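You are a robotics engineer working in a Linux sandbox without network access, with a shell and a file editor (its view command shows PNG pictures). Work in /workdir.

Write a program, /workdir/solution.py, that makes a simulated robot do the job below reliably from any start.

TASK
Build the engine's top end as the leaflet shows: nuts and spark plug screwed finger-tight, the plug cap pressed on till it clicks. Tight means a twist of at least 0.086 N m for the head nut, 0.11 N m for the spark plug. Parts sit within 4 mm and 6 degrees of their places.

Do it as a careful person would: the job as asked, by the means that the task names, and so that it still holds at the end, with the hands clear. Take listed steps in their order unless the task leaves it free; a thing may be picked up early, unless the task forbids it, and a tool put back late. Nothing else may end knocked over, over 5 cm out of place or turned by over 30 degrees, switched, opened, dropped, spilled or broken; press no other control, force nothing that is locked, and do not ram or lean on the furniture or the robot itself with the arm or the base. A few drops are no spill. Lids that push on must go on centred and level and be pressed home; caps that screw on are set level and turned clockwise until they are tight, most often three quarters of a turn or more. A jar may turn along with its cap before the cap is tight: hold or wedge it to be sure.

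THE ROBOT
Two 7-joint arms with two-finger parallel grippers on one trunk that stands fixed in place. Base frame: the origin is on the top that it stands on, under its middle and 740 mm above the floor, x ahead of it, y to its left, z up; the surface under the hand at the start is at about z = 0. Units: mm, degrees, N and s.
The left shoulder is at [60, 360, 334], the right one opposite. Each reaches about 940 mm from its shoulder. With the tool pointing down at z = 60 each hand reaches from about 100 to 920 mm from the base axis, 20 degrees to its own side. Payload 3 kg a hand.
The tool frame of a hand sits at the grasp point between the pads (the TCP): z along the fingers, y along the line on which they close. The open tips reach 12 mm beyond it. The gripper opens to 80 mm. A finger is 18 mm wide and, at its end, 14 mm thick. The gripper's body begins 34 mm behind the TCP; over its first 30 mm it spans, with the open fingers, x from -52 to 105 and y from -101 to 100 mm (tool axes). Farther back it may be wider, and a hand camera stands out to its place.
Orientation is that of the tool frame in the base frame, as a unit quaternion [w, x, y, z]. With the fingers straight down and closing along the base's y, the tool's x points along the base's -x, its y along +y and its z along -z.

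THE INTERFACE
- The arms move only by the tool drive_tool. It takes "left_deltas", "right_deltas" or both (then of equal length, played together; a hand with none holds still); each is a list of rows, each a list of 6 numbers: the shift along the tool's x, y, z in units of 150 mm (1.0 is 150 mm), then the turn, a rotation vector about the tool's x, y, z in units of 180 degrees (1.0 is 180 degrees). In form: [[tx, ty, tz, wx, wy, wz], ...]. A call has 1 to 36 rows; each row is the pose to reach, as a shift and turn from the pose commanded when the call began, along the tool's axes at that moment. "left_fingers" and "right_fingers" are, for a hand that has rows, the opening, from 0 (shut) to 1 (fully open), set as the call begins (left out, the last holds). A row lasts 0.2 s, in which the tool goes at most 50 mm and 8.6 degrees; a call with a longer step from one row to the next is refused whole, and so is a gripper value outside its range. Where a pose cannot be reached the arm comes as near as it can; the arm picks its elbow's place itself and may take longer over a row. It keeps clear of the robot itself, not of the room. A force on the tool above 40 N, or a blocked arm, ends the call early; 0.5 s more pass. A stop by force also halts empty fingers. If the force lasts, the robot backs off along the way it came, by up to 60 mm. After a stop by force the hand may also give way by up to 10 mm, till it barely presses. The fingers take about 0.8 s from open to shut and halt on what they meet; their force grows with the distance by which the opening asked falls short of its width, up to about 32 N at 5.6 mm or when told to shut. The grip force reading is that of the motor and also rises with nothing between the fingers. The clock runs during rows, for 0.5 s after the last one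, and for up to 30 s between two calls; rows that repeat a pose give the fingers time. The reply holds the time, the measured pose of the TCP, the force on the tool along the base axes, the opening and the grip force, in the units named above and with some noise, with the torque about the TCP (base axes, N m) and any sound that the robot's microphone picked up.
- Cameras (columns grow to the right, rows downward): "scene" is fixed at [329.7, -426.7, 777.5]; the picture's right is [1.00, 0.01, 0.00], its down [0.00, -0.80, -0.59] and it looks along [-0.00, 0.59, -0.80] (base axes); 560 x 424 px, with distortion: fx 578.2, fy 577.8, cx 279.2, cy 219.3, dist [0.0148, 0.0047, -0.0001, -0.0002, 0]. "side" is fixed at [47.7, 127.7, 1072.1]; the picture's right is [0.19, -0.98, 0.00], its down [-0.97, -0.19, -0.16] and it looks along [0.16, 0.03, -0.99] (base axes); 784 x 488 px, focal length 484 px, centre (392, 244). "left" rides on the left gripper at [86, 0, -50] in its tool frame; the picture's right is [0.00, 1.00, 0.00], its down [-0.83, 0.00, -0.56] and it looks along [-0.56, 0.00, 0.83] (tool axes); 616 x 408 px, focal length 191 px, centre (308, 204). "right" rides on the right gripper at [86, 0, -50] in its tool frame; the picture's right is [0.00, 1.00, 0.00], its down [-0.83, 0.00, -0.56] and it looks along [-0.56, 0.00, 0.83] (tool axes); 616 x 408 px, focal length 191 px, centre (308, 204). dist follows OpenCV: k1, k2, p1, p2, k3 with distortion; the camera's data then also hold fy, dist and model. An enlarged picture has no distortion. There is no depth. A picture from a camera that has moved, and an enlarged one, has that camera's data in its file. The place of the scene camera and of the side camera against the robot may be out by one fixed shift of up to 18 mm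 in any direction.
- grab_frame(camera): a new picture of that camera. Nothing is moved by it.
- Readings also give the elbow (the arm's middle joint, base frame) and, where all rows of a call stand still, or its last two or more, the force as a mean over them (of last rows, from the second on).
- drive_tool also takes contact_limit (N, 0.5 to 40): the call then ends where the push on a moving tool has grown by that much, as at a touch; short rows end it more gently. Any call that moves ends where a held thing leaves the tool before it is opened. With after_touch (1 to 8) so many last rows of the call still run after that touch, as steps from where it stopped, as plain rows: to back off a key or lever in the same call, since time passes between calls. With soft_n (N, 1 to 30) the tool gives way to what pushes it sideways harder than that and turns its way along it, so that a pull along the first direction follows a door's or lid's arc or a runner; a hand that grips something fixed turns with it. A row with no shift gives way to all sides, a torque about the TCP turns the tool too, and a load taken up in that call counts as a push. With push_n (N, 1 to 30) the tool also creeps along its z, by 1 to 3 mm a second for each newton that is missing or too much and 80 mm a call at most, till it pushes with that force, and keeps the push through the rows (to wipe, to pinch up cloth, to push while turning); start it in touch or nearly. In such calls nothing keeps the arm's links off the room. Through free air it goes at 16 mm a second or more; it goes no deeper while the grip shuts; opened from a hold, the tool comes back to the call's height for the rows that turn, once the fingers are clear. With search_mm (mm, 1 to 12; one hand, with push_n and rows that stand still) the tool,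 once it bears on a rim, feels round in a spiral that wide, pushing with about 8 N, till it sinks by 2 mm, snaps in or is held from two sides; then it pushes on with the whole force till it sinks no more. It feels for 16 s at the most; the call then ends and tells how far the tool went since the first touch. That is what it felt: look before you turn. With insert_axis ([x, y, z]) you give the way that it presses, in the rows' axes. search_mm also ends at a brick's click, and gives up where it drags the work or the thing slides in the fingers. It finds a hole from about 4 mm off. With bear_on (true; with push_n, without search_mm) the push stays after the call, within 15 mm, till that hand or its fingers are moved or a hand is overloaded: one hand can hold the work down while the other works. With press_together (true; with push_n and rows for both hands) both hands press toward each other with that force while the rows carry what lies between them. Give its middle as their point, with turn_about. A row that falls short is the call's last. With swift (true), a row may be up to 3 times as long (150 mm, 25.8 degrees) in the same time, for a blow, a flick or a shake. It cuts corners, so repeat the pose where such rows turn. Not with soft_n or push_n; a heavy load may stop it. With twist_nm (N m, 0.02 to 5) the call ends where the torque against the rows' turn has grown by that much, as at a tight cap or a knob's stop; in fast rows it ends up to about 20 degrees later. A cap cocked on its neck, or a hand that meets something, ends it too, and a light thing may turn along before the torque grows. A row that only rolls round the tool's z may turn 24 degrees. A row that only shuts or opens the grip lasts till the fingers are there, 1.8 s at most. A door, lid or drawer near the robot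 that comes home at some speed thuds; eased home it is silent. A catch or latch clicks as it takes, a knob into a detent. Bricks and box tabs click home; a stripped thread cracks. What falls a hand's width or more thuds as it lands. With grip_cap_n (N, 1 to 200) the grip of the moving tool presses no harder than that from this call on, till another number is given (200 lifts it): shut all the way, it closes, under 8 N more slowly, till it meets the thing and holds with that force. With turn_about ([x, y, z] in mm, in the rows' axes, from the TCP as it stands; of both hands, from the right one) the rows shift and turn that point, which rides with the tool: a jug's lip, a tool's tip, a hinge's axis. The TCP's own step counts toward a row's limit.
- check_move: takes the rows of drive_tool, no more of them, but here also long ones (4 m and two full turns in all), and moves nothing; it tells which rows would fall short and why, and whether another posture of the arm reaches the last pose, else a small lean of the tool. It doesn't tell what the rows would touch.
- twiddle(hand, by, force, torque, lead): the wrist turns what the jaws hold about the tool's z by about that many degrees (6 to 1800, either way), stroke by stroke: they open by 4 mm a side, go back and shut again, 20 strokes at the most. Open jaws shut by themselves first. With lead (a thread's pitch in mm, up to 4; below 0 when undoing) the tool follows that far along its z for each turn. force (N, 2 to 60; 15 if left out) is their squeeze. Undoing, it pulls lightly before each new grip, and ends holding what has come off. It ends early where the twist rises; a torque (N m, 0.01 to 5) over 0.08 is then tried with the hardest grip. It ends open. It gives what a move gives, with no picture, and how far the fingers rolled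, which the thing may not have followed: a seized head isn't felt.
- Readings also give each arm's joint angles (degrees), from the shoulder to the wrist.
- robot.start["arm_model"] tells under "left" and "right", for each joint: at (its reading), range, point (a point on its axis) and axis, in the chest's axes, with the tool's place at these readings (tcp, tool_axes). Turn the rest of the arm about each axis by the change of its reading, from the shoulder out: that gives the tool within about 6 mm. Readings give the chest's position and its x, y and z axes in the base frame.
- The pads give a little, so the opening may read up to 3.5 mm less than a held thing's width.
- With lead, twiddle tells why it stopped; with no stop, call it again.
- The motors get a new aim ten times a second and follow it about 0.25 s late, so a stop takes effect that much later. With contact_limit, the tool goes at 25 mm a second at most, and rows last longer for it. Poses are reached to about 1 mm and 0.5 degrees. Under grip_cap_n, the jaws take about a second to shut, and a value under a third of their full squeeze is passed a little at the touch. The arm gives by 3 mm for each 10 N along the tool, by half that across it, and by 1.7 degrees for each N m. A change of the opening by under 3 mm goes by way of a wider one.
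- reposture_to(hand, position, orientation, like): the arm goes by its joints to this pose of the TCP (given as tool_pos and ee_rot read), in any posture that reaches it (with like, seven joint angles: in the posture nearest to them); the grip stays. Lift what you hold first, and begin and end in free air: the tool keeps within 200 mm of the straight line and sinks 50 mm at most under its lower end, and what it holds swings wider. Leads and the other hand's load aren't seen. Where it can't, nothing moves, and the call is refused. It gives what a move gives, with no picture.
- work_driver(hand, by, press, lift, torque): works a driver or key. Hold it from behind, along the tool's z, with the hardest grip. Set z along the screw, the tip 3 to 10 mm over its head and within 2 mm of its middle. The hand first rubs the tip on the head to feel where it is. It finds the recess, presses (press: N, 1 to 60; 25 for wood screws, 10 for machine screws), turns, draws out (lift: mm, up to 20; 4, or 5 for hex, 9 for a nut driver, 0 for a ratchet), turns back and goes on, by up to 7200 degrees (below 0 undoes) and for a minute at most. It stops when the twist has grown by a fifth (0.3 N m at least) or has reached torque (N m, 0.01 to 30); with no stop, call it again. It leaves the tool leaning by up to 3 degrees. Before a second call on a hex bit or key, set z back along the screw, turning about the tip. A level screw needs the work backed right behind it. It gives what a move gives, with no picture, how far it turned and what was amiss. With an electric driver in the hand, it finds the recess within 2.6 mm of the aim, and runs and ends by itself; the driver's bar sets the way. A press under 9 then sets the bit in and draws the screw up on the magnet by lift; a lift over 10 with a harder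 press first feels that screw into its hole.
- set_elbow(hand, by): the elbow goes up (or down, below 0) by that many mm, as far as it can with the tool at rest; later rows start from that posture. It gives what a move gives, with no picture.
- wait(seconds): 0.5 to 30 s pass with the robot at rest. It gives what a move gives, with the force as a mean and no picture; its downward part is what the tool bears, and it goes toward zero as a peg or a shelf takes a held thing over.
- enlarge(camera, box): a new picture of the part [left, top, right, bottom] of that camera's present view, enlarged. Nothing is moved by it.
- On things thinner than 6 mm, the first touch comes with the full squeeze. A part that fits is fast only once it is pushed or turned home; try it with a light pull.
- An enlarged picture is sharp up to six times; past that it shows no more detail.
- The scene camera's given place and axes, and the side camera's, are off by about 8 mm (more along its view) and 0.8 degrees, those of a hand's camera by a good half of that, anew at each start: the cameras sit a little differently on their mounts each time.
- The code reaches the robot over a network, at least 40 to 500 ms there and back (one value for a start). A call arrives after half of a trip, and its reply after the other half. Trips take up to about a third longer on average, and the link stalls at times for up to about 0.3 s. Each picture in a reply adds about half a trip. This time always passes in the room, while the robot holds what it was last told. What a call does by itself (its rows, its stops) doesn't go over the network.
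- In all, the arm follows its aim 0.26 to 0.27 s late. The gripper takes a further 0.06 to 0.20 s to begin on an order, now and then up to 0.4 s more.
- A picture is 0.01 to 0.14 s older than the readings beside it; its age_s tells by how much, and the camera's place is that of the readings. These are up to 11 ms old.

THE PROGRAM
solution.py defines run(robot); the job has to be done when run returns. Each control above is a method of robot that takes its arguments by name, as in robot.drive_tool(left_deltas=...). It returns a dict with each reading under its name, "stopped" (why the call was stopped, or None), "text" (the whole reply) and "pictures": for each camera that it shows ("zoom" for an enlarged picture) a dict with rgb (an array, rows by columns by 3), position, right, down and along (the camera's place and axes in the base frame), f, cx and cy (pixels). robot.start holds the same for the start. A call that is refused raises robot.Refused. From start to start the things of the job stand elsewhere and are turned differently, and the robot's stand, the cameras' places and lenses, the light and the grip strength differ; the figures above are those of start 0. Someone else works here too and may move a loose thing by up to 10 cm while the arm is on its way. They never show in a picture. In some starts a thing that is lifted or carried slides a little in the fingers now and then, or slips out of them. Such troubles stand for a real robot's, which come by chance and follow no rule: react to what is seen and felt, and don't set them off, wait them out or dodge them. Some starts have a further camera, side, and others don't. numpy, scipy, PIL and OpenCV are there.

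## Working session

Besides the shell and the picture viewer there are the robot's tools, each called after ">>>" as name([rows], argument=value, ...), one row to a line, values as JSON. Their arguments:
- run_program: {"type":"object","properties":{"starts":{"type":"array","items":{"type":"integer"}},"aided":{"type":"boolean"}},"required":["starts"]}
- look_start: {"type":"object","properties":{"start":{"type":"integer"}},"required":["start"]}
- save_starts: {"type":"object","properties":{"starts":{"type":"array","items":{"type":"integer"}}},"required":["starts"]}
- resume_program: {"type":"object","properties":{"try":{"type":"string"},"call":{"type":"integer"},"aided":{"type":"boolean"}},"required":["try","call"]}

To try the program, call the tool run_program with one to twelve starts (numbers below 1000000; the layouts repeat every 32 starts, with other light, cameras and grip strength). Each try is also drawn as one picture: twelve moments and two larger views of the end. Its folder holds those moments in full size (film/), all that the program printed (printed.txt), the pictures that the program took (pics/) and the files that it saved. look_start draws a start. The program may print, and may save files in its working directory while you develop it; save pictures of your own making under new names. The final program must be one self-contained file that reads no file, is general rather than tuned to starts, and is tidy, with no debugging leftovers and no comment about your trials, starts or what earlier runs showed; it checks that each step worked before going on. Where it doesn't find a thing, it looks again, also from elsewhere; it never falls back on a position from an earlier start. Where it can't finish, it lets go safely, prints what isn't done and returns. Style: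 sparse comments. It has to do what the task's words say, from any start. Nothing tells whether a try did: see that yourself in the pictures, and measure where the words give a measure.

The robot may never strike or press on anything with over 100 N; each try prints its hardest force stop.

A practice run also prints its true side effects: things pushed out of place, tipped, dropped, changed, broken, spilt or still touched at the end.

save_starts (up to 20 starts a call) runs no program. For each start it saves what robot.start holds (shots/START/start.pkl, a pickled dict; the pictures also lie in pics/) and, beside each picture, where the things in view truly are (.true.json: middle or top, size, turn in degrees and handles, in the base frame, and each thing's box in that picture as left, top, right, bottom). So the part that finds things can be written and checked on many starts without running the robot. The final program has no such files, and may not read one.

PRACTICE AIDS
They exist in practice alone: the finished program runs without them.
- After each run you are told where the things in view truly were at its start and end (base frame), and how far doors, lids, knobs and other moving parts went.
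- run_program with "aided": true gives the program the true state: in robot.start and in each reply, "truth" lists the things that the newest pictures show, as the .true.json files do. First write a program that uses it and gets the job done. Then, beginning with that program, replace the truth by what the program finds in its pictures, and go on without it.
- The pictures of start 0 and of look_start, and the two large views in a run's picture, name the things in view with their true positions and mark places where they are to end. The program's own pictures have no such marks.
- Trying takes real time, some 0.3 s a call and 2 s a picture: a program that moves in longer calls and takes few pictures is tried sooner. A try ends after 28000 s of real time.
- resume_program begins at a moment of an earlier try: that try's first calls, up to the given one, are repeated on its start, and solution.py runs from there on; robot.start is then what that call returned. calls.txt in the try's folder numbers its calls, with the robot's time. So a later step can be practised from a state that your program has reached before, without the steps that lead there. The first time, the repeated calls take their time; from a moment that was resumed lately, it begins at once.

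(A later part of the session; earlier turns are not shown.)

```bash
cd /workdir && cat src/40_arm.py src/50_shape.py src/55_parts.py
```

```text
WEIGHT = vec(1, 1, 1, 0.8, 0.5, 0.5, 0.25)


class Arm:
    """One arm with its hand and camera: plans round the room's solids and moves."""

    def __init__(self, cell, side):
        self.cell, self.side = cell, side
        start = cell.state
        self.chain = Chain(start["arm_model"][side], Pose(start["chest position"], np.array(start["chest axes"]).T))
        self.shoulder = self.chain.points[0]
        self.base = arm_base(self.shoulder)
        self.core = self.base + [post(92, -95, 330).within(Pose(self.shoulder))]
        self.thing, self.held, self.width = None, Pose(), 0.0
        self.mount = Pose()
        self.other = None
        self.aim = self.pose

    def read(self, name):
        return np.array(self.cell.state[f"{self.side}_{name}"], float)

    @property
    def q(self):
        return self.read("joint angles")

    @property
    def pose(self):
        return Pose(self.read("tool_pos"), Rotation.from_quat(np.roll(self.read("ee_rot"), -1)).as_matrix())

    @property
    def opening(self):
        return float(self.read("grip_width"))

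    @property
    def force(self):
        return self.read("wrist_force")

    @property
    def load(self):
        return self.held.at(self.thing.kind.skin) if self.thing else np.zeros((0, 3))

    def links(self, more=0.0):
        sizes = 0.9 * self.chain.radii + more
        return [post(r, -r, r).within(Pose(c)) for c, r in zip(self.chain.balls(self.q)[0], sizes)]

    def solids(self):
        return self.base + self.links(20) + [s.grown(15).within(self.pose) for s in HAND + fingers(self.opening)]

    def check_hold(self):
        if self.thing and self.opening < 0.5 * self.width:
            raise Failed(f"the {self.thing.kind.name} slipped out of the fingers")

    def link_gap(self, Q, with_other=True):
        """Room round the links, and between the hand and its own arm, for each posture."""
        c = self.chain
        R, t = c.frames(Q)
        balls = np.einsum("nkij,kj->nki", R[:, c.link], c.centres) + t[:, c.link]
        hand = np.einsum("nij,kj->nki", R[:, 6], c.home.at(HAND_HULL[::2])) + t[:, 6, None]
        moving, outer, inner, fore = c.link > 1, c.link > 4, c.link < 3, c.link == 4
        room = self.cell.solids() + (self.other.solids() if with_other else self.other.core)
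        best = np.minimum(gap(room, balls[:, moving], c.radii[moving]), gap(self.base, balls[:, c.link > 3], c.radii[c.link > 3]))
        apart = norm(balls[:, outer, None] - balls[:, None, inner], axis=-1) - c.radii[outer, None] - c.radii[inner]
        best = np.minimum(best, apart.min((1, 2)) + 12)
        for links, slack in ((inner, 0), (fore, 22)):
            apart = norm(hand[:, :, None] - balls[:, None, links], axis=-1) - c.radii[links]
            best = np.minimum(best, apart.min((1, 2)) + slack)
        return best

    def hand_gap(self, poses, points, skip=(), with_other=True):
        room = self.cell.solids(skip) + self.base + (self.other.solids() if with_other else self.other.core)
        return gap(room, np.array([p.at(points) for p in poses]))

    def cost(self, Q, near):
        limits = self.chain.limits
        edge = np.minimum(Q - limits[:, 0], limits[:, 1] - Q)
        return (0.3 * norm((Q - near) * WEIGHT, axis=1) + 0.5 * abs(Q[:, 2]) + 0.2 * abs(Q[:, 4])
                + 2 * np.maximum(25 - edge, 0).sum(1))

    def follow(self, q, poses):
        """The postures that a straight move through the poses leads to, or None."""
        path = [q]
        for a, b in zip(poses, poses[1:]):
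            spin = rotvec(a.R.T @ b.R)
            n = int(max(norm(a.p - b.p) / 30, norm(spin) / 10)) + 1
            for k in range(1, n + 1):
                Q = self.chain.postures(a.toward(b, k / n), path[-1][6] + np.arange(-20, 21.0), margin=3)
                step = norm(Q - path[-1], axis=1)
                if not len(Q) or step.min() > 32:
                    return None
                path.append(Q[step.argmin()])

    def posture(self, poses, with_other=True, need=8.0):
        """The best posture at the first pose from which the arm can go straight through the others, and its cost."""
        Q = self.chain.postures(poses[-1])
        Q = Q[(abs(Q[:, 0]) < 150) & (abs(Q[:, 2]) < 100)]
        if not len(Q):
            return None
        room = self.link_gap(Q, with_other)
        cost = self.cost(Q, self.q) + (60 - room) + 5 * np.maximum(20 - room, 0)
        for k in [k for k in np.argsort(cost) if room[k] >= need][:12:2]:
            path = self.follow(Q[k], poses[::-1])
            if path is not None and self.link_gap(path, with_other).min() >= need:
                return path[-1], cost[k]
        return None

    def route(self, goal):
        """Postures to pass on the way to a goal posture."""
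        shell = np.vstack([HAND_HULL, finger_skin(self.opening, 30), self.load])

        def room(Q):
            return np.minimum(self.link_gap(Q), self.hand_gap(self.chain.tool(Q), shell) - 8)

        start = self.q
        need = min(14.0, room(np.array([start, goal])).min() - 2)

        def free(a, b):
            share = np.linspace(0, 1, int(abs((b - a) * WEIGHT).max() / 2.5) + 2)[:, None]
            ends = np.minimum(share, 1 - share)[:, 0] * norm((b - a) * WEIGHT)
            return (room(a + share * (b - a)) >= np.minimum(need + ends / 2, 14)).all()

        if free(start, goal):
            return [goal]
        rng = np.random.default_rng(len(self.cell.solids()))
        trees = [[[start]], [[goal]]]
        for k in range(500):
            mine, theirs = trees[k % 2], trees[1 - k % 2]
            root = mine[rng.integers(len(mine))]
            q = root[-1] + rng.uniform(0, 0.6) * (theirs[0][0] - root[-1]) + rng.normal(0, 12 + k / 25, 7)
            q = np.clip(q, self.chain.limits[:, 0] + 8, self.chain.limits[:, 1] - 8)
            if room(q[None])[0] < 14 or not free(root[-1], q):
                continue
            mine.append(root + [q])
            for branch in sorted(theirs, key=lambda b: norm((b[-1] - q) * WEIGHT))[:2]:
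                if free(q, branch[-1]):
                    path = mine[-1] + branch[::-1]
                    return (path[::-1] if k % 2 else path)[1:]
        raise Failed(f"no free way for the {self.side} arm")

    def travel(self, goal):
        for stop in self.route(goal):
            n = int(abs((stop - self.q) * WEIGHT).max() / 35) + 1
            for q in np.linspace(self.q, stop, n + 1)[1:]:
                pose = self.chain.tool(q)[0]
                try:
                    reply = self.cell.call("reposture_to", hand=self.side, position=pose.p.tolist(), like=q.tolist(),
                                           orientation=np.roll(Rotation.from_matrix(pose.R).as_quat(), 1).tolist())
                    self.aim = self.pose if reply["stopped"] else pose
                except Failed:
                    poses = self.chain.tool(np.linspace(self.q, q, 13)[1:])
                    reply = self.drive([self.row(pose) for pose in poses])
                self.check_hold()
                if reply["stopped"]:
                    raise Failed(f"the {self.side} arm was stopped: {reply['stopped']}")

    def row(self, pose):
        return np.r_[self.aim.local(pose.p), rotvec(self.aim.R.T @ pose.R).round(3)]

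    def drive(self, rows, opening=None, **options):
        """Plays rows (mm, degrees) and keeps track of the pose that the robot then aims at."""
        rows = np.array(rows, float)
        options[f"{self.side}_deltas"] = (rows / vec(150, 150, 150, 180, 180, 180)).tolist()
        if opening is not None:
            options[f"{self.side}_fingers"] = float(np.clip(opening / 80, 0, 1))
        reply = self.cell.call("drive_tool", **options)
        start, self.aim = self.aim, self.aim @ Pose(rows[-1, :3], turn(rows[-1, 3:]))
        if "row's line" in (reply["stopped"] or "") and not rows[-1, 3:].any():
            way = unit(self.aim.p - start.p)
            self.aim = start + way * (way @ (self.pose.p - start.p))
        elif reply["stopped"] or "out of reach" in reply["text"] or "push_n" in options:
            self.aim = self.pose
        self.check_hold()
        return reply

    def move(self, goal, step=25.0, hold=0, **options):
        """Goes straight to a pose, by so many mm a row."""
        whole = self.row(goal)
        n = min(int(max(norm(whole[:3]) / step, norm(whole[3:]) / 7)) + 1, 36 - hold)
        return self.drive([whole * min(k / n, 1) for k in range(1, n + hold + 1)], **options)

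    def reach(self, goal, step=25.0):
        self.move(goal, step, hold=1)
        if norm(self.pose.p - goal.p) > 8:
            raise Failed(f"the {self.side} hand fell short of {goal.p.round()}")

    def shift(self, by, step=25.0, **options):
        return self.move(self.aim + by, step, **options)

    def settle(self, goal, within=0.35):
        """Goes to a pose and trims away what the joints' friction leaves of the level distance."""
        self.move(goal, 10)
        for _ in range(5):
            miss = (goal.p - self.pose.p) * vec(1, 1, 0)
            if norm(miss) < within:
                break
            self.shift(0.7 * miss)

    def grip(self, opening, **options):
        return self.drive(np.zeros((1, 6)), opening, **options)


def ring(radius, z, x=0.0, y=0.0, sides=0):
    n = sides or int(np.clip(radius * 3, 16, 40))
    a = np.arange(n) * 2 * np.pi / n
    r = radius / np.cos(np.pi / n) ** (1.0 if sides else 0.7)
    return np.c_[x + r * np.cos(a), y + r * np.sin(a), np.full(n, z)]


def square(half_x, half_y, z, corner=0.0, x=0.0, y=0.0):
    a = np.radians(np.linspace(0, 90, 6) if corner else [45])
    return np.vstack([np.c_[x + sx * (half_x - corner) + corner * np.cos(a + k * np.pi / 2),
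                            y + sy * (half_y - corner) + corner * np.sin(a + k * np.pi / 2), np.full(len(a), z)]
                      for k, (sx, sy) in enumerate(((1, 1), (-1, 1), (-1, -1), (1, -1)))])


class Body:
    """A convex body between a lower and an upper outline; `show` weighs its top rim, sides and bottom rim."""

    def __init__(self, low, high, show=(1, 1, 1), frame=Pose()):
        if np.isscalar(high):
            high = np.c_[low[:, :2], np.full(len(low), high)]
        self.low, self.high, self.show = frame.at(low), frame.at(high), show
        self.up = frame.R[:, 2]
        self.sides = unit(np.cross(np.roll(self.low, -1, 0) - self.low, self.high - self.low))
        self.normals = np.vstack([self.sides, self.up, -self.up])
        self.offsets = dot(self.normals, np.vstack([self.low, self.high[0], self.low[0]]))
        self.corners = np.vstack([self.low, self.high])
        self.centre = self.corners.mean(0)
        self.radius = norm(self.corners - self.centre, axis=1).max()

    def edges(self):
        up, before = np.tile(self.up, (len(self.low), 1)), np.roll(self.sides, 1, 0)
        return [(self.high, np.roll(self.high, -1, 0), self.sides, up, self.show[0]),
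                (self.low, self.high, self.sides, before, self.show[1]),
                (self.low, np.roll(self.low, -1, 0), self.sides, -up, self.show[2])]

    def hides(self, points, eye):
        way, to = points - eye, self.centre - eye
        hidden = (to @ to - self.radius ** 2) * dot(way, way) < (way @ to) ** 2
        if hidden.any():
            depth = self.normals @ points[hidden].T - self.offsets[:, None] + 0.25
            rate = self.normals @ -way[hidden].T
            t = -depth / np.where(abs(rate) < 1e-9, 1e-9, rate)
            hidden[hidden] = np.where(rate < 0, t, 0).max(0) < np.where(rate >= 0, t, 1).min(0)
        return hidden


def block(solid):
    return Body(square(*solid.half[:2], -solid.half[2], 0.98 * solid.corner), solid.half[2], frame=solid.pose)


class Shape:
    """The edges of a thing: those of its bodies, and marks (outline, weight, facing) on their faces."""

    def __init__(self, bodies, marks=(), step=1.0):
        self.bodies = bodies
        edges = [e for b in bodies for e in b.edges()]
        edges += [(m, np.roll(m, -1, 0), *[np.tile(facing, (len(m), 1))] * 2, w) for m, w, facing in marks]
        rows = []
        for starts, ends, lefts, rights, weight in edges:
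            for a, b, n, m in zip(starts, ends, lefts, rights) if weight else ():
                count = int(np.ceil(norm(b - a) / step))
                sharp = not 0.9 < n @ m < 1 - 1e-9
                rows += [np.r_[a + (b - a) * (k + 0.5) / count, unit(b - a), n, m, sharp, weight * norm(b - a) / count]
                         for k in range(count)]
        rows = np.array(rows)
        self.points, self.tangents, self.lefts, self.rights = np.split(rows[:, :12], 4, 1)
        self.sharp, self.weights = rows[:, 12] > 0, rows[:, 13]

    def seen_from(self, eye, most=9999):
        """The points, tangents and weights of the edges that show from a place in the thing's frame."""
        left, right = dot(eye - self.points, self.lefts) > 0, dot(eye - self.points, self.rights) > 0
        k = np.flatnonzero(np.where(self.sharp, left | right, left != right))
        k = k[::len(k) // most + 1]
        for body in self.bodies:
            k = k[~body.hides(self.points[k], eye)]
        return self.points[k], self.tangents[k], self.weights[k]


def rod(radius, z0, z1, show=(1, 1, 1), x=0.0, y=0.0, sides=0, frame=Pose()):
    return Body(ring(radius, z0, x, y, sides), z1, show, frame)


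def cone(r0, z0, r1, z1, show=(1, 1, 1)):
    return Body(ring(r0, z0), ring(r0, z1) * vec(r1 / r0, r1 / r0, 1), show)


def hole(radius, z, x=0.0, y=0.0, weight=1.0):
    return ring(radius, z, x, y), weight, Z


STUDS = [(-23.0, 23.0), (23.0, -23.0), (-23.0, -23.0), (23.0, 23.0)]
DECK, STUD_TOP, POCKET_TOP, POCKET_Y = 100.0, 201.0, 78.0, -85.0
FINS = [(4.4, 21.5, 10.5), (4.4, -21.5, 10.5), (13.3, 0, 32), (23, 0, 15.5), (31.3, 0, 32), (38.3, 0, 30.5), (45.7, 0, 25.5)]
SIDEWAYS = Pose((0, 0, 0), turn(Y, 90))

ENGINE = Shape(
    [Body(square(59.8, 90, 0, 0, y=-24.9), 5.8, (1, 0, 0.5)),
     Body(square(27, 33, 6, 5, y=-79), POCKET_TOP, (1, 0.3, 0.3)),
     Body(square(34, 34, 86, 6), DECK, (1, 0, 0)),
     rod(45, -34, 34, (0, 0, 0), frame=Pose((0, 0, 50)) @ SIDEWAYS),
     rod(7.5, -64, 64, (0, 0, 0), frame=Pose((0, 0, 50)) @ SIDEWAYS),
     rod(19.8, DECK, 134, (0, 1, 0))] + [rod(3.4, DECK, STUD_TOP, (2, 1, 0), x, y) for x, y in STUDS],
    [(square(10.5, 15.5, POCKET_TOP, y=POCKET_Y), 2, Z)] + [hole(5.3, DECK, x, y) for x, y in STUDS[::2]], 2.0)
REED = Shape([Body(square(15, 3, 0), square(15, 9.6, 20), (0, 0.5, 0.5)), Body(square(15, 9.6, 20), 25, (0, 0.5, 0)),
              Body(square(23, 18, 25, 7), 30, (1, 0.5, 1)), rod(12.5, 30, 49.5, (1, 1, 0.3))], [hole(8, 50)])
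DOWEL = Shape([rod(5, 0, 16)], [hole(4, 16)], 0.6)
GASKET = Shape([Body(square(31.5, 31.5, 0, 5), 1.5, (1, 0, 0.5))],
               [hole(21.3, 1.5)] + [hole(5.3, 1.5, x, y) for x, y in STUDS], 1.5)
BARREL = Shape([Body(square(49, 33, 14, 10), 66, (1, 0.2, 0)), Body(square(33, 33, 0, 5), 14, (0, 0, 0)),
                rod(14, 33, 57, (1, 0.7, 0), frame=Pose((0, 0, 28), turn(X, 90)))],
               [(square(30.5, 30.5, 66, 5), 1, Z), hole(20, 66)] + [hole(5.2, 66, x, y, 1.5) for x, y in STUDS], 1.5)
HEAD = Shape([Body(square(48.5, 33, 0, 11), 5, (0.3, 0, 0.5)), Body(square(46, 31, 5, 8), 23.5, (0, 0, 0))],
             [hole(11.3, 24), hole(7.3, 24)] + [hole(r, 24, x, y) for x, y in STUDS for r in (4.3, 7.2)]
             + [(square(1, half, 24, x=s * x, y=y), 0.5, Z) for s in (-1, 1) for x, y, half in FINS], 1.0)
NUT = Shape([rod(7.3, 0.5, 1.4, (0.5, 0, 1)), rod(6.3, 1.2, 18, (1.5, 0.6, 0), sides=6)], [hole(4.2, 18, weight=1.5)], 0.7)
PLUG = Shape([rod(6.8, 0, 12, (0, 1, 0.7)), rod(9.2, 12, 22, (0, 1, 0.7)), rod(10.4, 22, 31.5, (1, 0.7, 0.7), sides=6),
              rod(7.8, 31.5, 33.5, (0.5, 0, 0)), rod(5.9, 33.5, 46, (0, 1, 0.5)), rod(5.4, 46, 60, (0, 1, 0)),
              cone(5.4, 60, 3.6, 64, (0, 1, 0)), rod(3, 64, 72.5, (2, 1, 1))])
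CAP = Shape([rod(10.4, 0, 9, (0.5, 1, 1)), cone(10.4, 9, 9.2, 12, (0, 1, 0)), rod(9.2, 12, 43.5, (0.5, 1, 0)),
             cone(9.2, 43.5, 6.0, 49, (1, 1, 0))], [hole(3.5, 49, weight=1.5)])
SHEET = Pose((0, 0, 0), turn(X, -28.7))
LEAFLET = Shape([Body(square(210, 0.5, 0), 301, frame=SHEET)], step=5)


class Hold:
    """Where a part may be gripped: about a point, at some turns of the hand, across a width."""

    def __init__(self, point, width, yaws=range(0, 360, 10), penalty=0.0):
        self.point, self.width, self.yaws, self.penalty = point, width, yaws, penalty


class Kind:
    """A kind of part. Its edges match by about `usual`; it is the same after a turn of `period` (0: any turn)."""

    def __init__(self, name, shape, usual, solids, period, holds, looks=lambda colours, edges: True):
        self.name, self.shape, self.solids, self.period, self.holds = name, shape, solids, period, holds
        self.usual, self.looks = usual, looks
        self.top = max(s.bounds[2, 1] for s in solids)
        self.skin = np.vstack([s.skin(16) for s in solids])
        self.middle = vec(0, 0, self.top / 2)
        self.size = 2 * norm(self.skin - self.middle, axis=1).max()
        self.corners = np.vstack([body.corners for body in shape.bodies])
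        self.grain = float(np.clip(self.size / 25, 1.5, 4))

    def laid(self, R):
        """The pose of this orientation with the middle over the origin and the lowest point on it."""
        return Pose(np.r_[-(R @ self.middle)[:2], -(self.corners @ R[2]).min()], R)

    def spun(self, R, period):
        step = np.degrees(4 * self.grain / self.size)
        return [self.laid(turn(Z, a) @ R) for a in np.linspace(0, period, int(period / step) + 1, endpoint=False)]

    def standing(self):
        return self.spun(np.eye(3), self.period)

    def fallen(self):
        """The poses in which it lies on the other faces of its hull."""
        hull, downs = ConvexHull(self.corners), [-Z] + ([turn(X, 22) @ -Z] if self.period <= 60 and self.top > 40 else [])
        for face, plane in zip(hull.simplices, hull.equations):
            shares = np.linalg.lstsq((self.corners[face] - self.middle).T, plane[:3], rcond=None)[0]
            twins = turn(Z, np.arange(0, 360, self.period if self.period > 60 else 5)) @ plane[:3]
            if shares.min() > -1e-6 and (twins @ np.array(downs).T).max() < 0.98:
                downs.append(plane[:3])
        return [pose for down in downs[1:] for pose in self.spun(aligning(down, -Z), self.period if down[2] > 0.99 else 360)]


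def shiny(colours, edges):
    return np.ptp(np.percentile(np.sqrt(colours(edges).mean(1)), (10, 95))) > 1.6


def tinted(spots, low, high):
    """A test of how much redder than green a part is at some spots."""
    def test(colours, _):
        r, g, _ = np.median(colours(spots), 0)
        return low < (r - g) / (r + g) < high
    return test


def gasket(name, low, high):
    return Kind(name, GASKET, 0.62, [Solid((-31.5, 31.5), (-31.5, 31.5), (0, 1.5), 5)], 90,
                [Hold(turn(Z, a) @ (x, 0, z), 63, (a, a + 180), penalty) for a in (0, 90)
                 for x, z, penalty in ((0, 9, 0), (0, 11, 10), (2, 11, 10), (-2, 11, 10), (28, 9, 60), (-28, 9, 60))],
                tinted(ring(25, 1.5), low, high))


KINDS = {k.name: k for k in (
    Kind("reed valve", REED, 0.47, [Solid((-23, 23), (-18, 18), (0, 30), 7), post(12.5, 30, 50)], 180, [Hold((0, 0, 47), 25)]),
    Kind("dowel", DOWEL, 0.46, [post(5, 0, 16)], 0, [Hold((0, 0, 16), 10), Hold((0, 0, 22), 10, penalty=50)], shiny),
    gasket("base gasket", -1, -0.03),
    Kind("barrel", BARREL, 0.56, [Solid((-49, 49), (-33, 33), (0, 66), 10), Solid((-14, 14), (-57, -33), (14, 42))], 360,
         [Hold((x, 0, 68), 66, (0, 180), 4 * abs(x)) for x in (0, 12, -12, 24, -24)]
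         + [Hold((x, 0, 70), 29, (90, 270), 150) for x in (34.5, -34.5)]),
    gasket("head gasket", 0.1, 1),
    Kind("head", HEAD, 0.5, [Solid((-49, 49), (-33, 33), (0, 24), 10)], 180,
         [Hold((x, 0, z), 66, (0, 180), 2.5 * abs(x) + 5 * (z - 17)) for x in (0, 16, -16, 32, -32) for z in (17, 27)]),
    Kind("nut", NUT, 0.5, [post(7.5, 0, 18)], 60,
         [Hold((0, 0, z), 13, range(a, a + 360, 60), 3 * abs(a) + 8 * (z - 17)) for a in (0, 10, -10, 20, -20) for z in (17, 23)],
         shiny),
    Kind("spark plug", PLUG, 0.36, [post(12, 0, 33), post(6, 33, 73)], 60, [Hold((0, 0, 49), 12), Hold((0, 0, 62), 12, penalty=60)], shiny),
    Kind("plug cap", CAP, 0.5, [post(10.5, 0, 49)], 0, [Hold((0, 0, 40), 19), Hold((0, 0, 48), 19, penalty=40)],
         tinted(np.linspace(10 * Z, 40 * Z, 9), 0.25, 1)))}
CASE = [Solid((-60, 60), (-115, 65), (0, 6)), Solid((-27, 27), (-112, -40), (0, POCKET_TOP), 5),
        Solid((-34, 34), (-34, 34), (0, DECK), 5), post(20, DECK, 136)]
CASE += [post(r, -h, h).within(Pose((0, 0, 50)) @ SIDEWAYS) for r, h in ((45, 37), (18, 45), (8, 65))]
CASE += [post(3.5, DECK, STUD_TOP, x, y) for x, y in STUDS] + [post(7, 0, 12, x, y) for x in (-49, 49) for y in (-104, 54)]
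HOLDER = Solid((40, 100), (-330, -190), (0, 39))
RACK = [Solid((-97, -53), (100, 300), (0, 4)), Solid((-91, -83), (105, 295), (0, 18)), Solid((-67, -59), (105, 295), (0, 18))]
SHELVES = [(CASE[0], 6), (HOLDER, 39), (HOLDER, 5), (Solid((-91, -59), (105, 295), (0, 18)), 18)]


class Thing:
    def __init__(self, kind, pose):
        self.kind, self.pose = kind, pose

    @property
    def middle(self):
        return self.pose.at(self.kind.middle)

    def solids(self):
        return [s.within(self.pose) for s in self.kind.solids]
```

```bash
cd /workdir && cat src/60_view.py src/70_cell.py
```

```text
def sample(image, uv):
    flat = uv.reshape(-1, 2).astype(np.float32)
    rows = np.pad(flat, ((0, -len(flat) % 4096 + 4096), (0, 0))).reshape(-1, 4096, 2)
    return cv2.remap(image, rows, None, cv2.INTER_LINEAR).reshape(-1, image.shape[2])[:len(flat)].reshape(*uv.shape[:-1], -1)


def doubled(normals):
    x, y = normals[..., 0], normals[..., 1]
    return np.stack([x * x - y * y, 2 * x * y], -1)


def edge_field(image):
    """Thin ridges on a picture's edges, near 1 whatever their contrast, as cosine and sine of twice their normal."""
    smooth = cv2.GaussianBlur(np.sqrt(image.astype(np.float32) + 4), (0, 0), 0.8)
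    gx, gy = cv2.Scharr(smooth, -1, 1, 0) / 32, cv2.Scharr(smooth, -1, 0, 1) / 32
    xx, yy, xy = (gx * gx).sum(2), (gy * gy).sum(2), (gx * gy).sum(2)
    floor = 0.012 + 4 * np.percentile((xx + yy)[::3, ::3], 30)
    return np.dstack([xx - yy, 2 * xy]) / (cv2.dilate(xx + yy, np.ones((3, 3))) + np.float32(floor))[..., None]


class View:
    """A picture, the pose of its camera, and the bodies that stand in its way."""

    def __init__(self, picture, mount=Pose()):
        axes = np.array([picture["right"], picture["down"], picture["along"]]).T
        self.given = Pose(picture["position"], Rotation.from_matrix(axes).as_matrix())
        self.pose = self.given @ mount
        self.rgb, self.f = picture["rgb"], float(picture["f"])
        self.centre = np.float32([picture["cx"] - 0.5, picture["cy"] - 0.5])
        self.screens, self.fields = [], {}

    def behind(self, solids):
        """The same view with more things in its way."""
        corners = np.c_[(vec(*self.rgb.shape[1::-1]) * ((0, 0), (1, 0), (1, 1), (0, 1)) - self.centre) / self.f, np.ones(4)]
        inward = unit(np.cross(corners, np.roll(corners, -1, 0)))
        other = copy.copy(self)
        other.screens = self.screens + [block(s) for s in solids if (inward @ self.pose.local(s.pose.p)).min() > -norm(s.half)]
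        return other

    def pixels(self, seen):
        return self.centre + self.f * seen[..., :2] / np.maximum(seen[..., 2:], 1e-3)

    def project(self, points):
        return self.pixels(self.pose.local(points))

    def scale(self, point):
        return self.f / max(self.pose.local(point)[2], 20)

    def shows(self, points, border=2):
        uv = self.project(points)
        ok = (uv > border).all(1) & (uv < vec(*self.rgb.shape[1::-1]) - 1 - border).all(1)
        for body in self.screens:
            ok[ok] = ~body.hides(points[ok], self.pose.p)
        return ok

    def field(self, blur=0.0):
        level = round(2 * np.log2(blur)) if blur > 0.7 else None
        if level not in self.fields:
            if level is None:
                self.fields[level] = edge_field(self.rgb)
            else:
                sigma = 2 ** (level / 2)
                self.fields[level] = cv2.GaussianBlur(self.field(), (0, 0), sigma) * np.float32(np.hypot(1, sigma / 0.9) ** 0.8)
        return self.fields[level]

    def edges(self, shape, pose):
        points, tangents, weights = shape.seen_from(pose.local(self.pose.p))
        keep = self.shows(pose.at(points))
        return points[keep], tangents[keep], weights[keep]

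    def trace(self, points, tangents):
        """Where edge points (camera frame) show, their normals there, and how much they are foreshortened."""
        uv = self.pixels(points)
        along = (self.pixels(points + 0.1 * tangents) - uv) * points[..., 2:] / (0.1 * self.f)
        length = np.maximum(norm(along, axis=-1), 1e-6)
        return uv, along[..., ::-1] * vec(1, -1) / length[..., None], length

    def response(self, uv, normals, blur=0.0):
        return dot(sample(self.field(blur), uv), doubled(normals))


def match(shape, views, poses, blur):
    """How well the shape's edges show, 0 to 1, at each of some poses that lie near the first."""
    R, p = np.array([x.R for x in poses]), np.array([x.p for x in poses])
    total, count = np.zeros(len(poses)), 1e-6
    for view in views:
        points, tangents, weights = view.edges(shape, poses[0])
        if len(points) < 8:
            continue
        thin = slice(None, None, len(points) * len(poses) // 250000 + 1)
        rot = (view.pose.R.T @ R).transpose(0, 2, 1)
        uv, normals, length = view.trace(points[thin] @ rot + view.pose.local(p)[:, None], tangents[thin] @ rot)
        w = weights[thin] * length * thin.step
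        total += (w * np.minimum(view.response(uv, normals, blur * view.scale(poses[0].p)), 1)).sum(1)
        count += w.sum(1)
    return total / count


def scan(shape, view, rests, spots, blur):
    """The match of the shape in each of some poses about the origin, moved to each of some spots near one another."""
    middle = spots.mean(0)
    shifts = np.float32((spots - middle) @ view.pose.R).T[:, :, None]
    field = view.field(blur * view.scale(middle))
    scores = np.zeros((len(rests), len(spots)))
    for k, rest in enumerate(rests):
        seen = view.pose.inv @ (rest + middle)
        points, tangents, weights = shape.seen_from(seen.inv.p, 130)
        _, normals, length = view.trace(seen.at(points), tangents @ seen.R.T)
        x, y, z = np.float32(seen.at(points)).T[:, None] + shifts
        found = cv2.remap(field, view.centre[0] + view.f * x / z, view.centre[1] + view.f * y / z, cv2.INTER_LINEAR)
        wanted = doubled(normals) * (weights * length)[:, None] / (weights @ length + 1e-6)
        scores[k] = found.reshape(len(spots), -1) @ np.float32(wanted.ravel())
    return scores


def sweep(shape, view, rests, spots, grain, count=1):
    """The poses, best first and apart from one another, that match best among all rests at all spots."""
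    middle = rests[0].at(shape.points.mean(0))
    spots = spots[view.shows(spots + middle)]
    scores, chosen = np.zeros(len(spots)), np.zeros(len(spots), int)
    patches = np.unique((spots[:, :2] - spots[:, :2].min(0, initial=1e4)) // 125, axis=0, return_inverse=True)[1].ravel()
    for patch in set(patches):
        table = scan(shape, view, rests, spots[patches == patch], grain / 2)
        scores[patches == patch], chosen[patches == patch] = table.max(0), table.argmax(0)
    found = []
    while len(found) < count and scores.max(initial=0) > 0.08:
        k = scores.argmax()
        found.append(rests[chosen[k]] + spots[k])
        scores[norm(spots - spots[k], axis=1) < 6 * grain] = 0
    return found


def grid(xs, ys, step):
    return np.stack(np.meshgrid(np.arange(*xs, step), np.arange(*ys, step), 0.0), -1).reshape(-1, 3)


def register(view, shape, pose, reach=0, doubt=30.0):
    """The shift across the line of sight that lays a shape on its picture, and how well it then fits."""
    across = aligning(Z, unit(pose.p - view.pose.p))[:, :2]
    x = np.zeros(2)
    if reach:
        shifts = grid((-reach, reach), (-reach, reach), 1.5)[:, :2]
        x = shifts[scan(shape, view, [Pose((0, 0, 0), pose.R)], pose.p + shifts @ across.T, 1.2).argmax()]
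    x = adjust(shape, [view], lambda x, _: pose + across @ x, (doubt, doubt), (1.0, 0.5, 0.25), x)
    return across @ x, match(shape, [view], [pose + across @ x], 0.3)[0]


def adjust(shape, views, place, spread, widths, start=None):
    """Moves the parameters of place(x, view), the shape's pose as that view takes it, till the edges fit.

    `spread` is how far each parameter is expected to be from zero; `widths` (mm) narrow down the search for edges.
    """
    spread = np.array(spread, float)
    x = np.zeros(len(spread)) if start is None else np.array(start, float)
    for width in widths:
        rates, profiles, weights = [], [], []
        offsets = np.linspace(-4 * width, 4 * width, 33)
        for view in views:
            pose = place(x, view)
            points, tangents, w = view.edges(shape, pose)
            if len(points) < 8:
                continue
            seen = view.pose.inv @ pose
            uv, normals, length = view.trace(seen.at(points), tangents @ seen.R.T)
            scale = view.f / seen.at(points)[:, 2]
            moved = [view.project(place(x + 0.01 * e, view).at(points)) - uv for e in np.eye(len(x))]
            rates.append(100 * dot(np.array(moved), normals).T / scale[:, None])
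            line = uv[:, None] + normals[:, None] * np.multiply.outer(scale, offsets)[..., None]
            profiles.append(np.maximum(view.response(line, normals[:, None], width * scale.mean() / 5), 0) ** 2)
            weights.append(w * length)
        if not rates:
            break
        J, profile, w = np.vstack(rates), np.vstack(profiles), np.concatenate(weights)
        step = np.zeros(len(x))
        for _ in range(15):
            pull = profile * np.exp(-0.5 * ((offsets - (J @ step)[:, None]) / width) ** 2)
            mass = pull.sum(1)
            trust = w * mass / (mass + 0.4 / width) / (6 * width ** 2)
            target = pull @ offsets / (mass + 1e-9)
            step = np.linalg.solve((J.T * trust) @ J + np.diag(spread ** -2), J.T @ (trust * target) - x / spread ** 2)
        x = x + step
    return x


def nudged(pose, x, pivot=None):
    """A pose shifted by x[:3] and turned by x[3:] about a point, both in the axes that it is given in."""
    pivot, R = pose.p if pivot is None else pivot, turn(x[3:6])
    return Pose(pivot + R @ (pose.p - pivot) + x[:3], R @ pose.R)


SAFE_Z = 300.0
PICTURE = vec(616, 408)
FOCAL = 190.7


def hand_pose(p, yaw=0.0, lean=0.0):
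    """The tool pointing down, with its camera on the side away from `yaw`; `lean` turns the camera to look down."""
    return Pose(p, turn(Z, yaw) @ turn(Y, lean) @ DOWN)


def view_pose(target, azimuth, elevation, distance, lean):
    """The tool's pose that puts its camera at this bearing from a target."""
    eye = target + distance * (turn(Z, azimuth) @ turn(Y, -elevation) @ X)
    R = hand_pose((0, 0, 0), azimuth + 180, lean).R
    return Pose(eye - R @ LENS.p, R)


class Cell:
    """The robot, and what it knows of the bench."""

    def __init__(self, robot):
        self.robot, self.state = robot, dict(robot.start)
        self.arms = [Arm(self, side) for side in ("left", "right")]
        self.arms[0].other, self.arms[1].other = self.arms[::-1]
        self.fixed = {"trunk": TRUNK, "bench": [Solid((-3000, 3000), (-3000, 3000), (-100, 0))]}
        self.things = []
        self.engine = None
        self.ready = []
        self.wanted = [name for name in KINDS for _ in range({"dowel": 2, "nut": 4}.get(name, 1))]

    def call(self, control, **arguments):
        try:
            reply = getattr(self.robot, control)(**arguments)
        except self.robot.Refused as refusal:
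            raise Failed(f"{control} was refused: {refusal}") from None
        self.state.update(reply)
        return reply

    def solids(self, skip=()):
        return ([s for name, group in self.fixed.items() if name not in skip for s in group]
                + [s for thing in self.things if thing not in skip for s in thing.solids()])

    def furnish(self, engine, doubt=0.0):
        """Sets out the fixed things of the work place round the engine stand."""
        self.engine = engine
        far = 2000
        self.fixed.update({name: [s.within(engine) for s in group] for name, group in {
            "engine": CASE, "holder": [HOLDER], "rack": RACK,
            "walls": [Solid((-far, far), (410 - doubt, far), (0, far)), Solid((405 - doubt, far), (-far, far), (0, far))],
            "next job": [Solid((-130, 130), (-600, -420), (0, 32)), Solid((-130, 400), (-far, -580), (0, 260)),
                         Solid((165, 400), (-far, -450), (0, 265))]}.items()})

    def picture(self, camera, box=None, tiles=1):
        """A camera's picture, or a part of it enlarged and put together from tiles."""
        if box is None:
            return self.call("grab_frame", camera=camera)["pictures"][camera]
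        xs, ys = np.linspace(box[:2], box[2:], tiles + 1).T.tolist()
        parts = [[self.call("enlarge", camera=camera, box=[xs[i], ys[j], xs[i + 1], ys[j + 1]])["pictures"]["zoom"]
                  for i in range(tiles)] for j in range(tiles)]
        return dict(parts[0][0], rgb=np.vstack([np.hstack([part["rgb"] for part in row]) for row in parts]))

    def look(self, arm, target=None, size=None, tiles=1):
        """A view from a hand's camera; with a target, enlarged to show `size` mm round it."""
        box = None
        if target is not None:
            seen = (arm.pose @ LENS @ arm.mount).local(target)
            half = PICTURE / 2 / np.clip(PICTURE[1] * seen[2] ** 2 / (FOCAL * size * norm(seen)), 1.01, 6)
            middle = np.clip(PICTURE / 2 + FOCAL * seen[:2] / seen[2], half, PICTURE - half)
            box = np.r_[middle - half, middle + half]
        robot = [s.within(a.pose) for a in self.arms for s in HAND[:2] + fingers(a.opening)]
        robot += arm.base + arm.links()[:-5] + arm.other.base + arm.other.links() + [s.within(arm.other.pose) for s in HAND[2:]]
        return View(self.picture(arm.side, box, tiles), arm.mount).behind(robot)

    def screened(self, view, skip=()):
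        return view.behind(self.solids(("bench", "walls", "unseen", "holder", *skip)))

    def in_sight(self, eye, points, extra=(), skip=()):
        bodies = [block(s) for s in self.solids(("bench", "walls", "unseen", *skip)) + list(extra)]
        return 1 - np.any([b.hides(points, eye) for b in bodies], 0).mean()

    def make_way(self, arm, postures):
        """Takes the other arm to rest if it stands near any of these postures."""
        other = arm.other
        mine = np.vstack([arm.chain.balls(postures).reshape(-1, 3)] + [p.at(HAND_HULL[::4]) for p in arm.chain.tool(postures)])
        radii = np.r_[np.tile(arm.chain.radii, len(postures)), np.zeros(len(postures) * len(HAND_HULL[::4]))]

        def room(q):
            theirs = np.vstack([other.chain.balls(q)[0], other.chain.tool(q)[0].at(HAND_HULL[::4])])
            sizes = np.r_[other.chain.radii, np.full(len(HAND_HULL[::4]), 25)]
            return (norm(mine[:, None] - theirs, axis=-1) - radii[:, None] - sizes).min()

        if room(other.q) > 60:
            return
        rests = np.array([(a, b, 0, c, 0, 180 - c - b, a) for a in range(-100, 101, 20) for b, c in ((-50, 145), (-45, 100), (-50, 50), (-10, 110))])
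        rests = rests[other.link_gap(rests) > 20]
        rests = rests[other.hand_gap(other.chain.tool(rests), HAND_HULL) > 30]
        best = max([other.q, *rests], key=lambda q: min(room(q), 100) - 0.08 * norm(q - other.q))
        if norm(best - other.q) > 3:
            self.rise(other)
            other.travel(best)

    def rise(self, arm):
        """Lifts the hand straight up, as far toward a safe height as it is free to go."""
        shell = np.vstack([HAND_HULL, arm.load])
        now = arm.pose
        for height in np.arange(SAFE_Z - now.p[2], 10, -45):
            poses = [now + Z * h for h in np.arange(height, 0, -20)]
            path = arm.follow(arm.q, [now, poses[0]])
            if path is not None and arm.link_gap(path[1:]).min() > 8 and arm.hand_gap(poses, shell).min() > 4:
                arm.move(poses[0], 40)
                return

    def plan(self, arm, poses, load=np.zeros((0, 3))):
        """How to come to the first pose from above, so as to go on straight through the others: (cost, posture) or None."""
        shell = np.vstack([HAND_HULL, load])
        first = poses[0]
        for height in [*np.arange(SAFE_Z - first.p[2], 10, -45), 0]:
            above = [first + Z * h for h in np.arange(height, 0, -20)]
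            if above and arm.hand_gap(above, shell, with_other=False).min() < 6:
                continue
            found = arm.posture(above[:1] + poses, with_other=False)
            if found:
                return found[1] + 0.1 * (SAFE_Z - first.p[2] - height), found[0]
            if arm.posture(poses, with_other=False) is None:
                return None
        return None

    def go(self, arm, poses):
        """Brings the hand to the first of some poses that it is then to pass."""
        path = arm.follow(arm.q, [arm.pose] + poses) if norm(arm.pose.p - poses[0].p) < 130 else None
        if path is not None and norm(rotvec(arm.pose.R.T @ poses[0].R)) < 100:
            between = [arm.pose.toward(poses[0], k) for k in np.linspace(0.1, 0.9, 9)]
            shell = np.vstack([HAND_SKIN, finger_skin(arm.opening, 10), arm.load])
            if arm.link_gap(path, False).min() > 14 and arm.hand_gap(between, shell, with_other=False).min() > 6:
                self.make_way(arm, path[::2])
                return arm.reach(poses[0])
        plan = self.plan(arm, poses, arm.load)
        if plan is None:
            raise Failed(f"the {arm.side} arm does not reach {poses[0].p.round()}")
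        path = arm.follow(plan[1], arm.chain.tool(plan[1]) + poses)
        self.rise(arm)
        self.make_way(arm, np.vstack([np.linspace(arm.q, plan[1], 6), plan[1] if path is None else path[::2]]))
        arm.travel(plan[1])
        arm.reach(poses[0], 35)

    def go_look(self, arm, target, bearings, skip=()):
        """Goes to the best of some (azimuth, elevation, distance, cost) from which a target is in sight, if there is one."""
        choices = []
        shell = np.vstack([HAND_HULL, finger_skin(arm.opening, 30)])
        around = target + 9 * np.vstack([np.eye(3), -np.eye(3)[:2]])
        for azimuth, elevation, distance, cost in sorted(bearings, key=lambda b: b[3]):
            if len(choices) > 24:
                break
            for lean in (0, 15, 30):
                pose = view_pose(target, azimuth, elevation, distance, lean)
                off = elevation - 55.8 - lean
                if abs(off + 3) > 33 or arm.hand_gap([pose], shell, with_other=False)[0] < 25:
                    continue
                found = arm.posture([pose], with_other=False, need=20)
                if found:
                    choices.append((found[1] + cost + 0.7 * abs(off), len(choices), pose))
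        for _, _, pose in sorted(choices):
            if self.in_sight((pose @ LENS).p, around, arm.base + arm.other.base, skip) > 0.7:
                self.go(arm, [pose])
                return True
        return False
```

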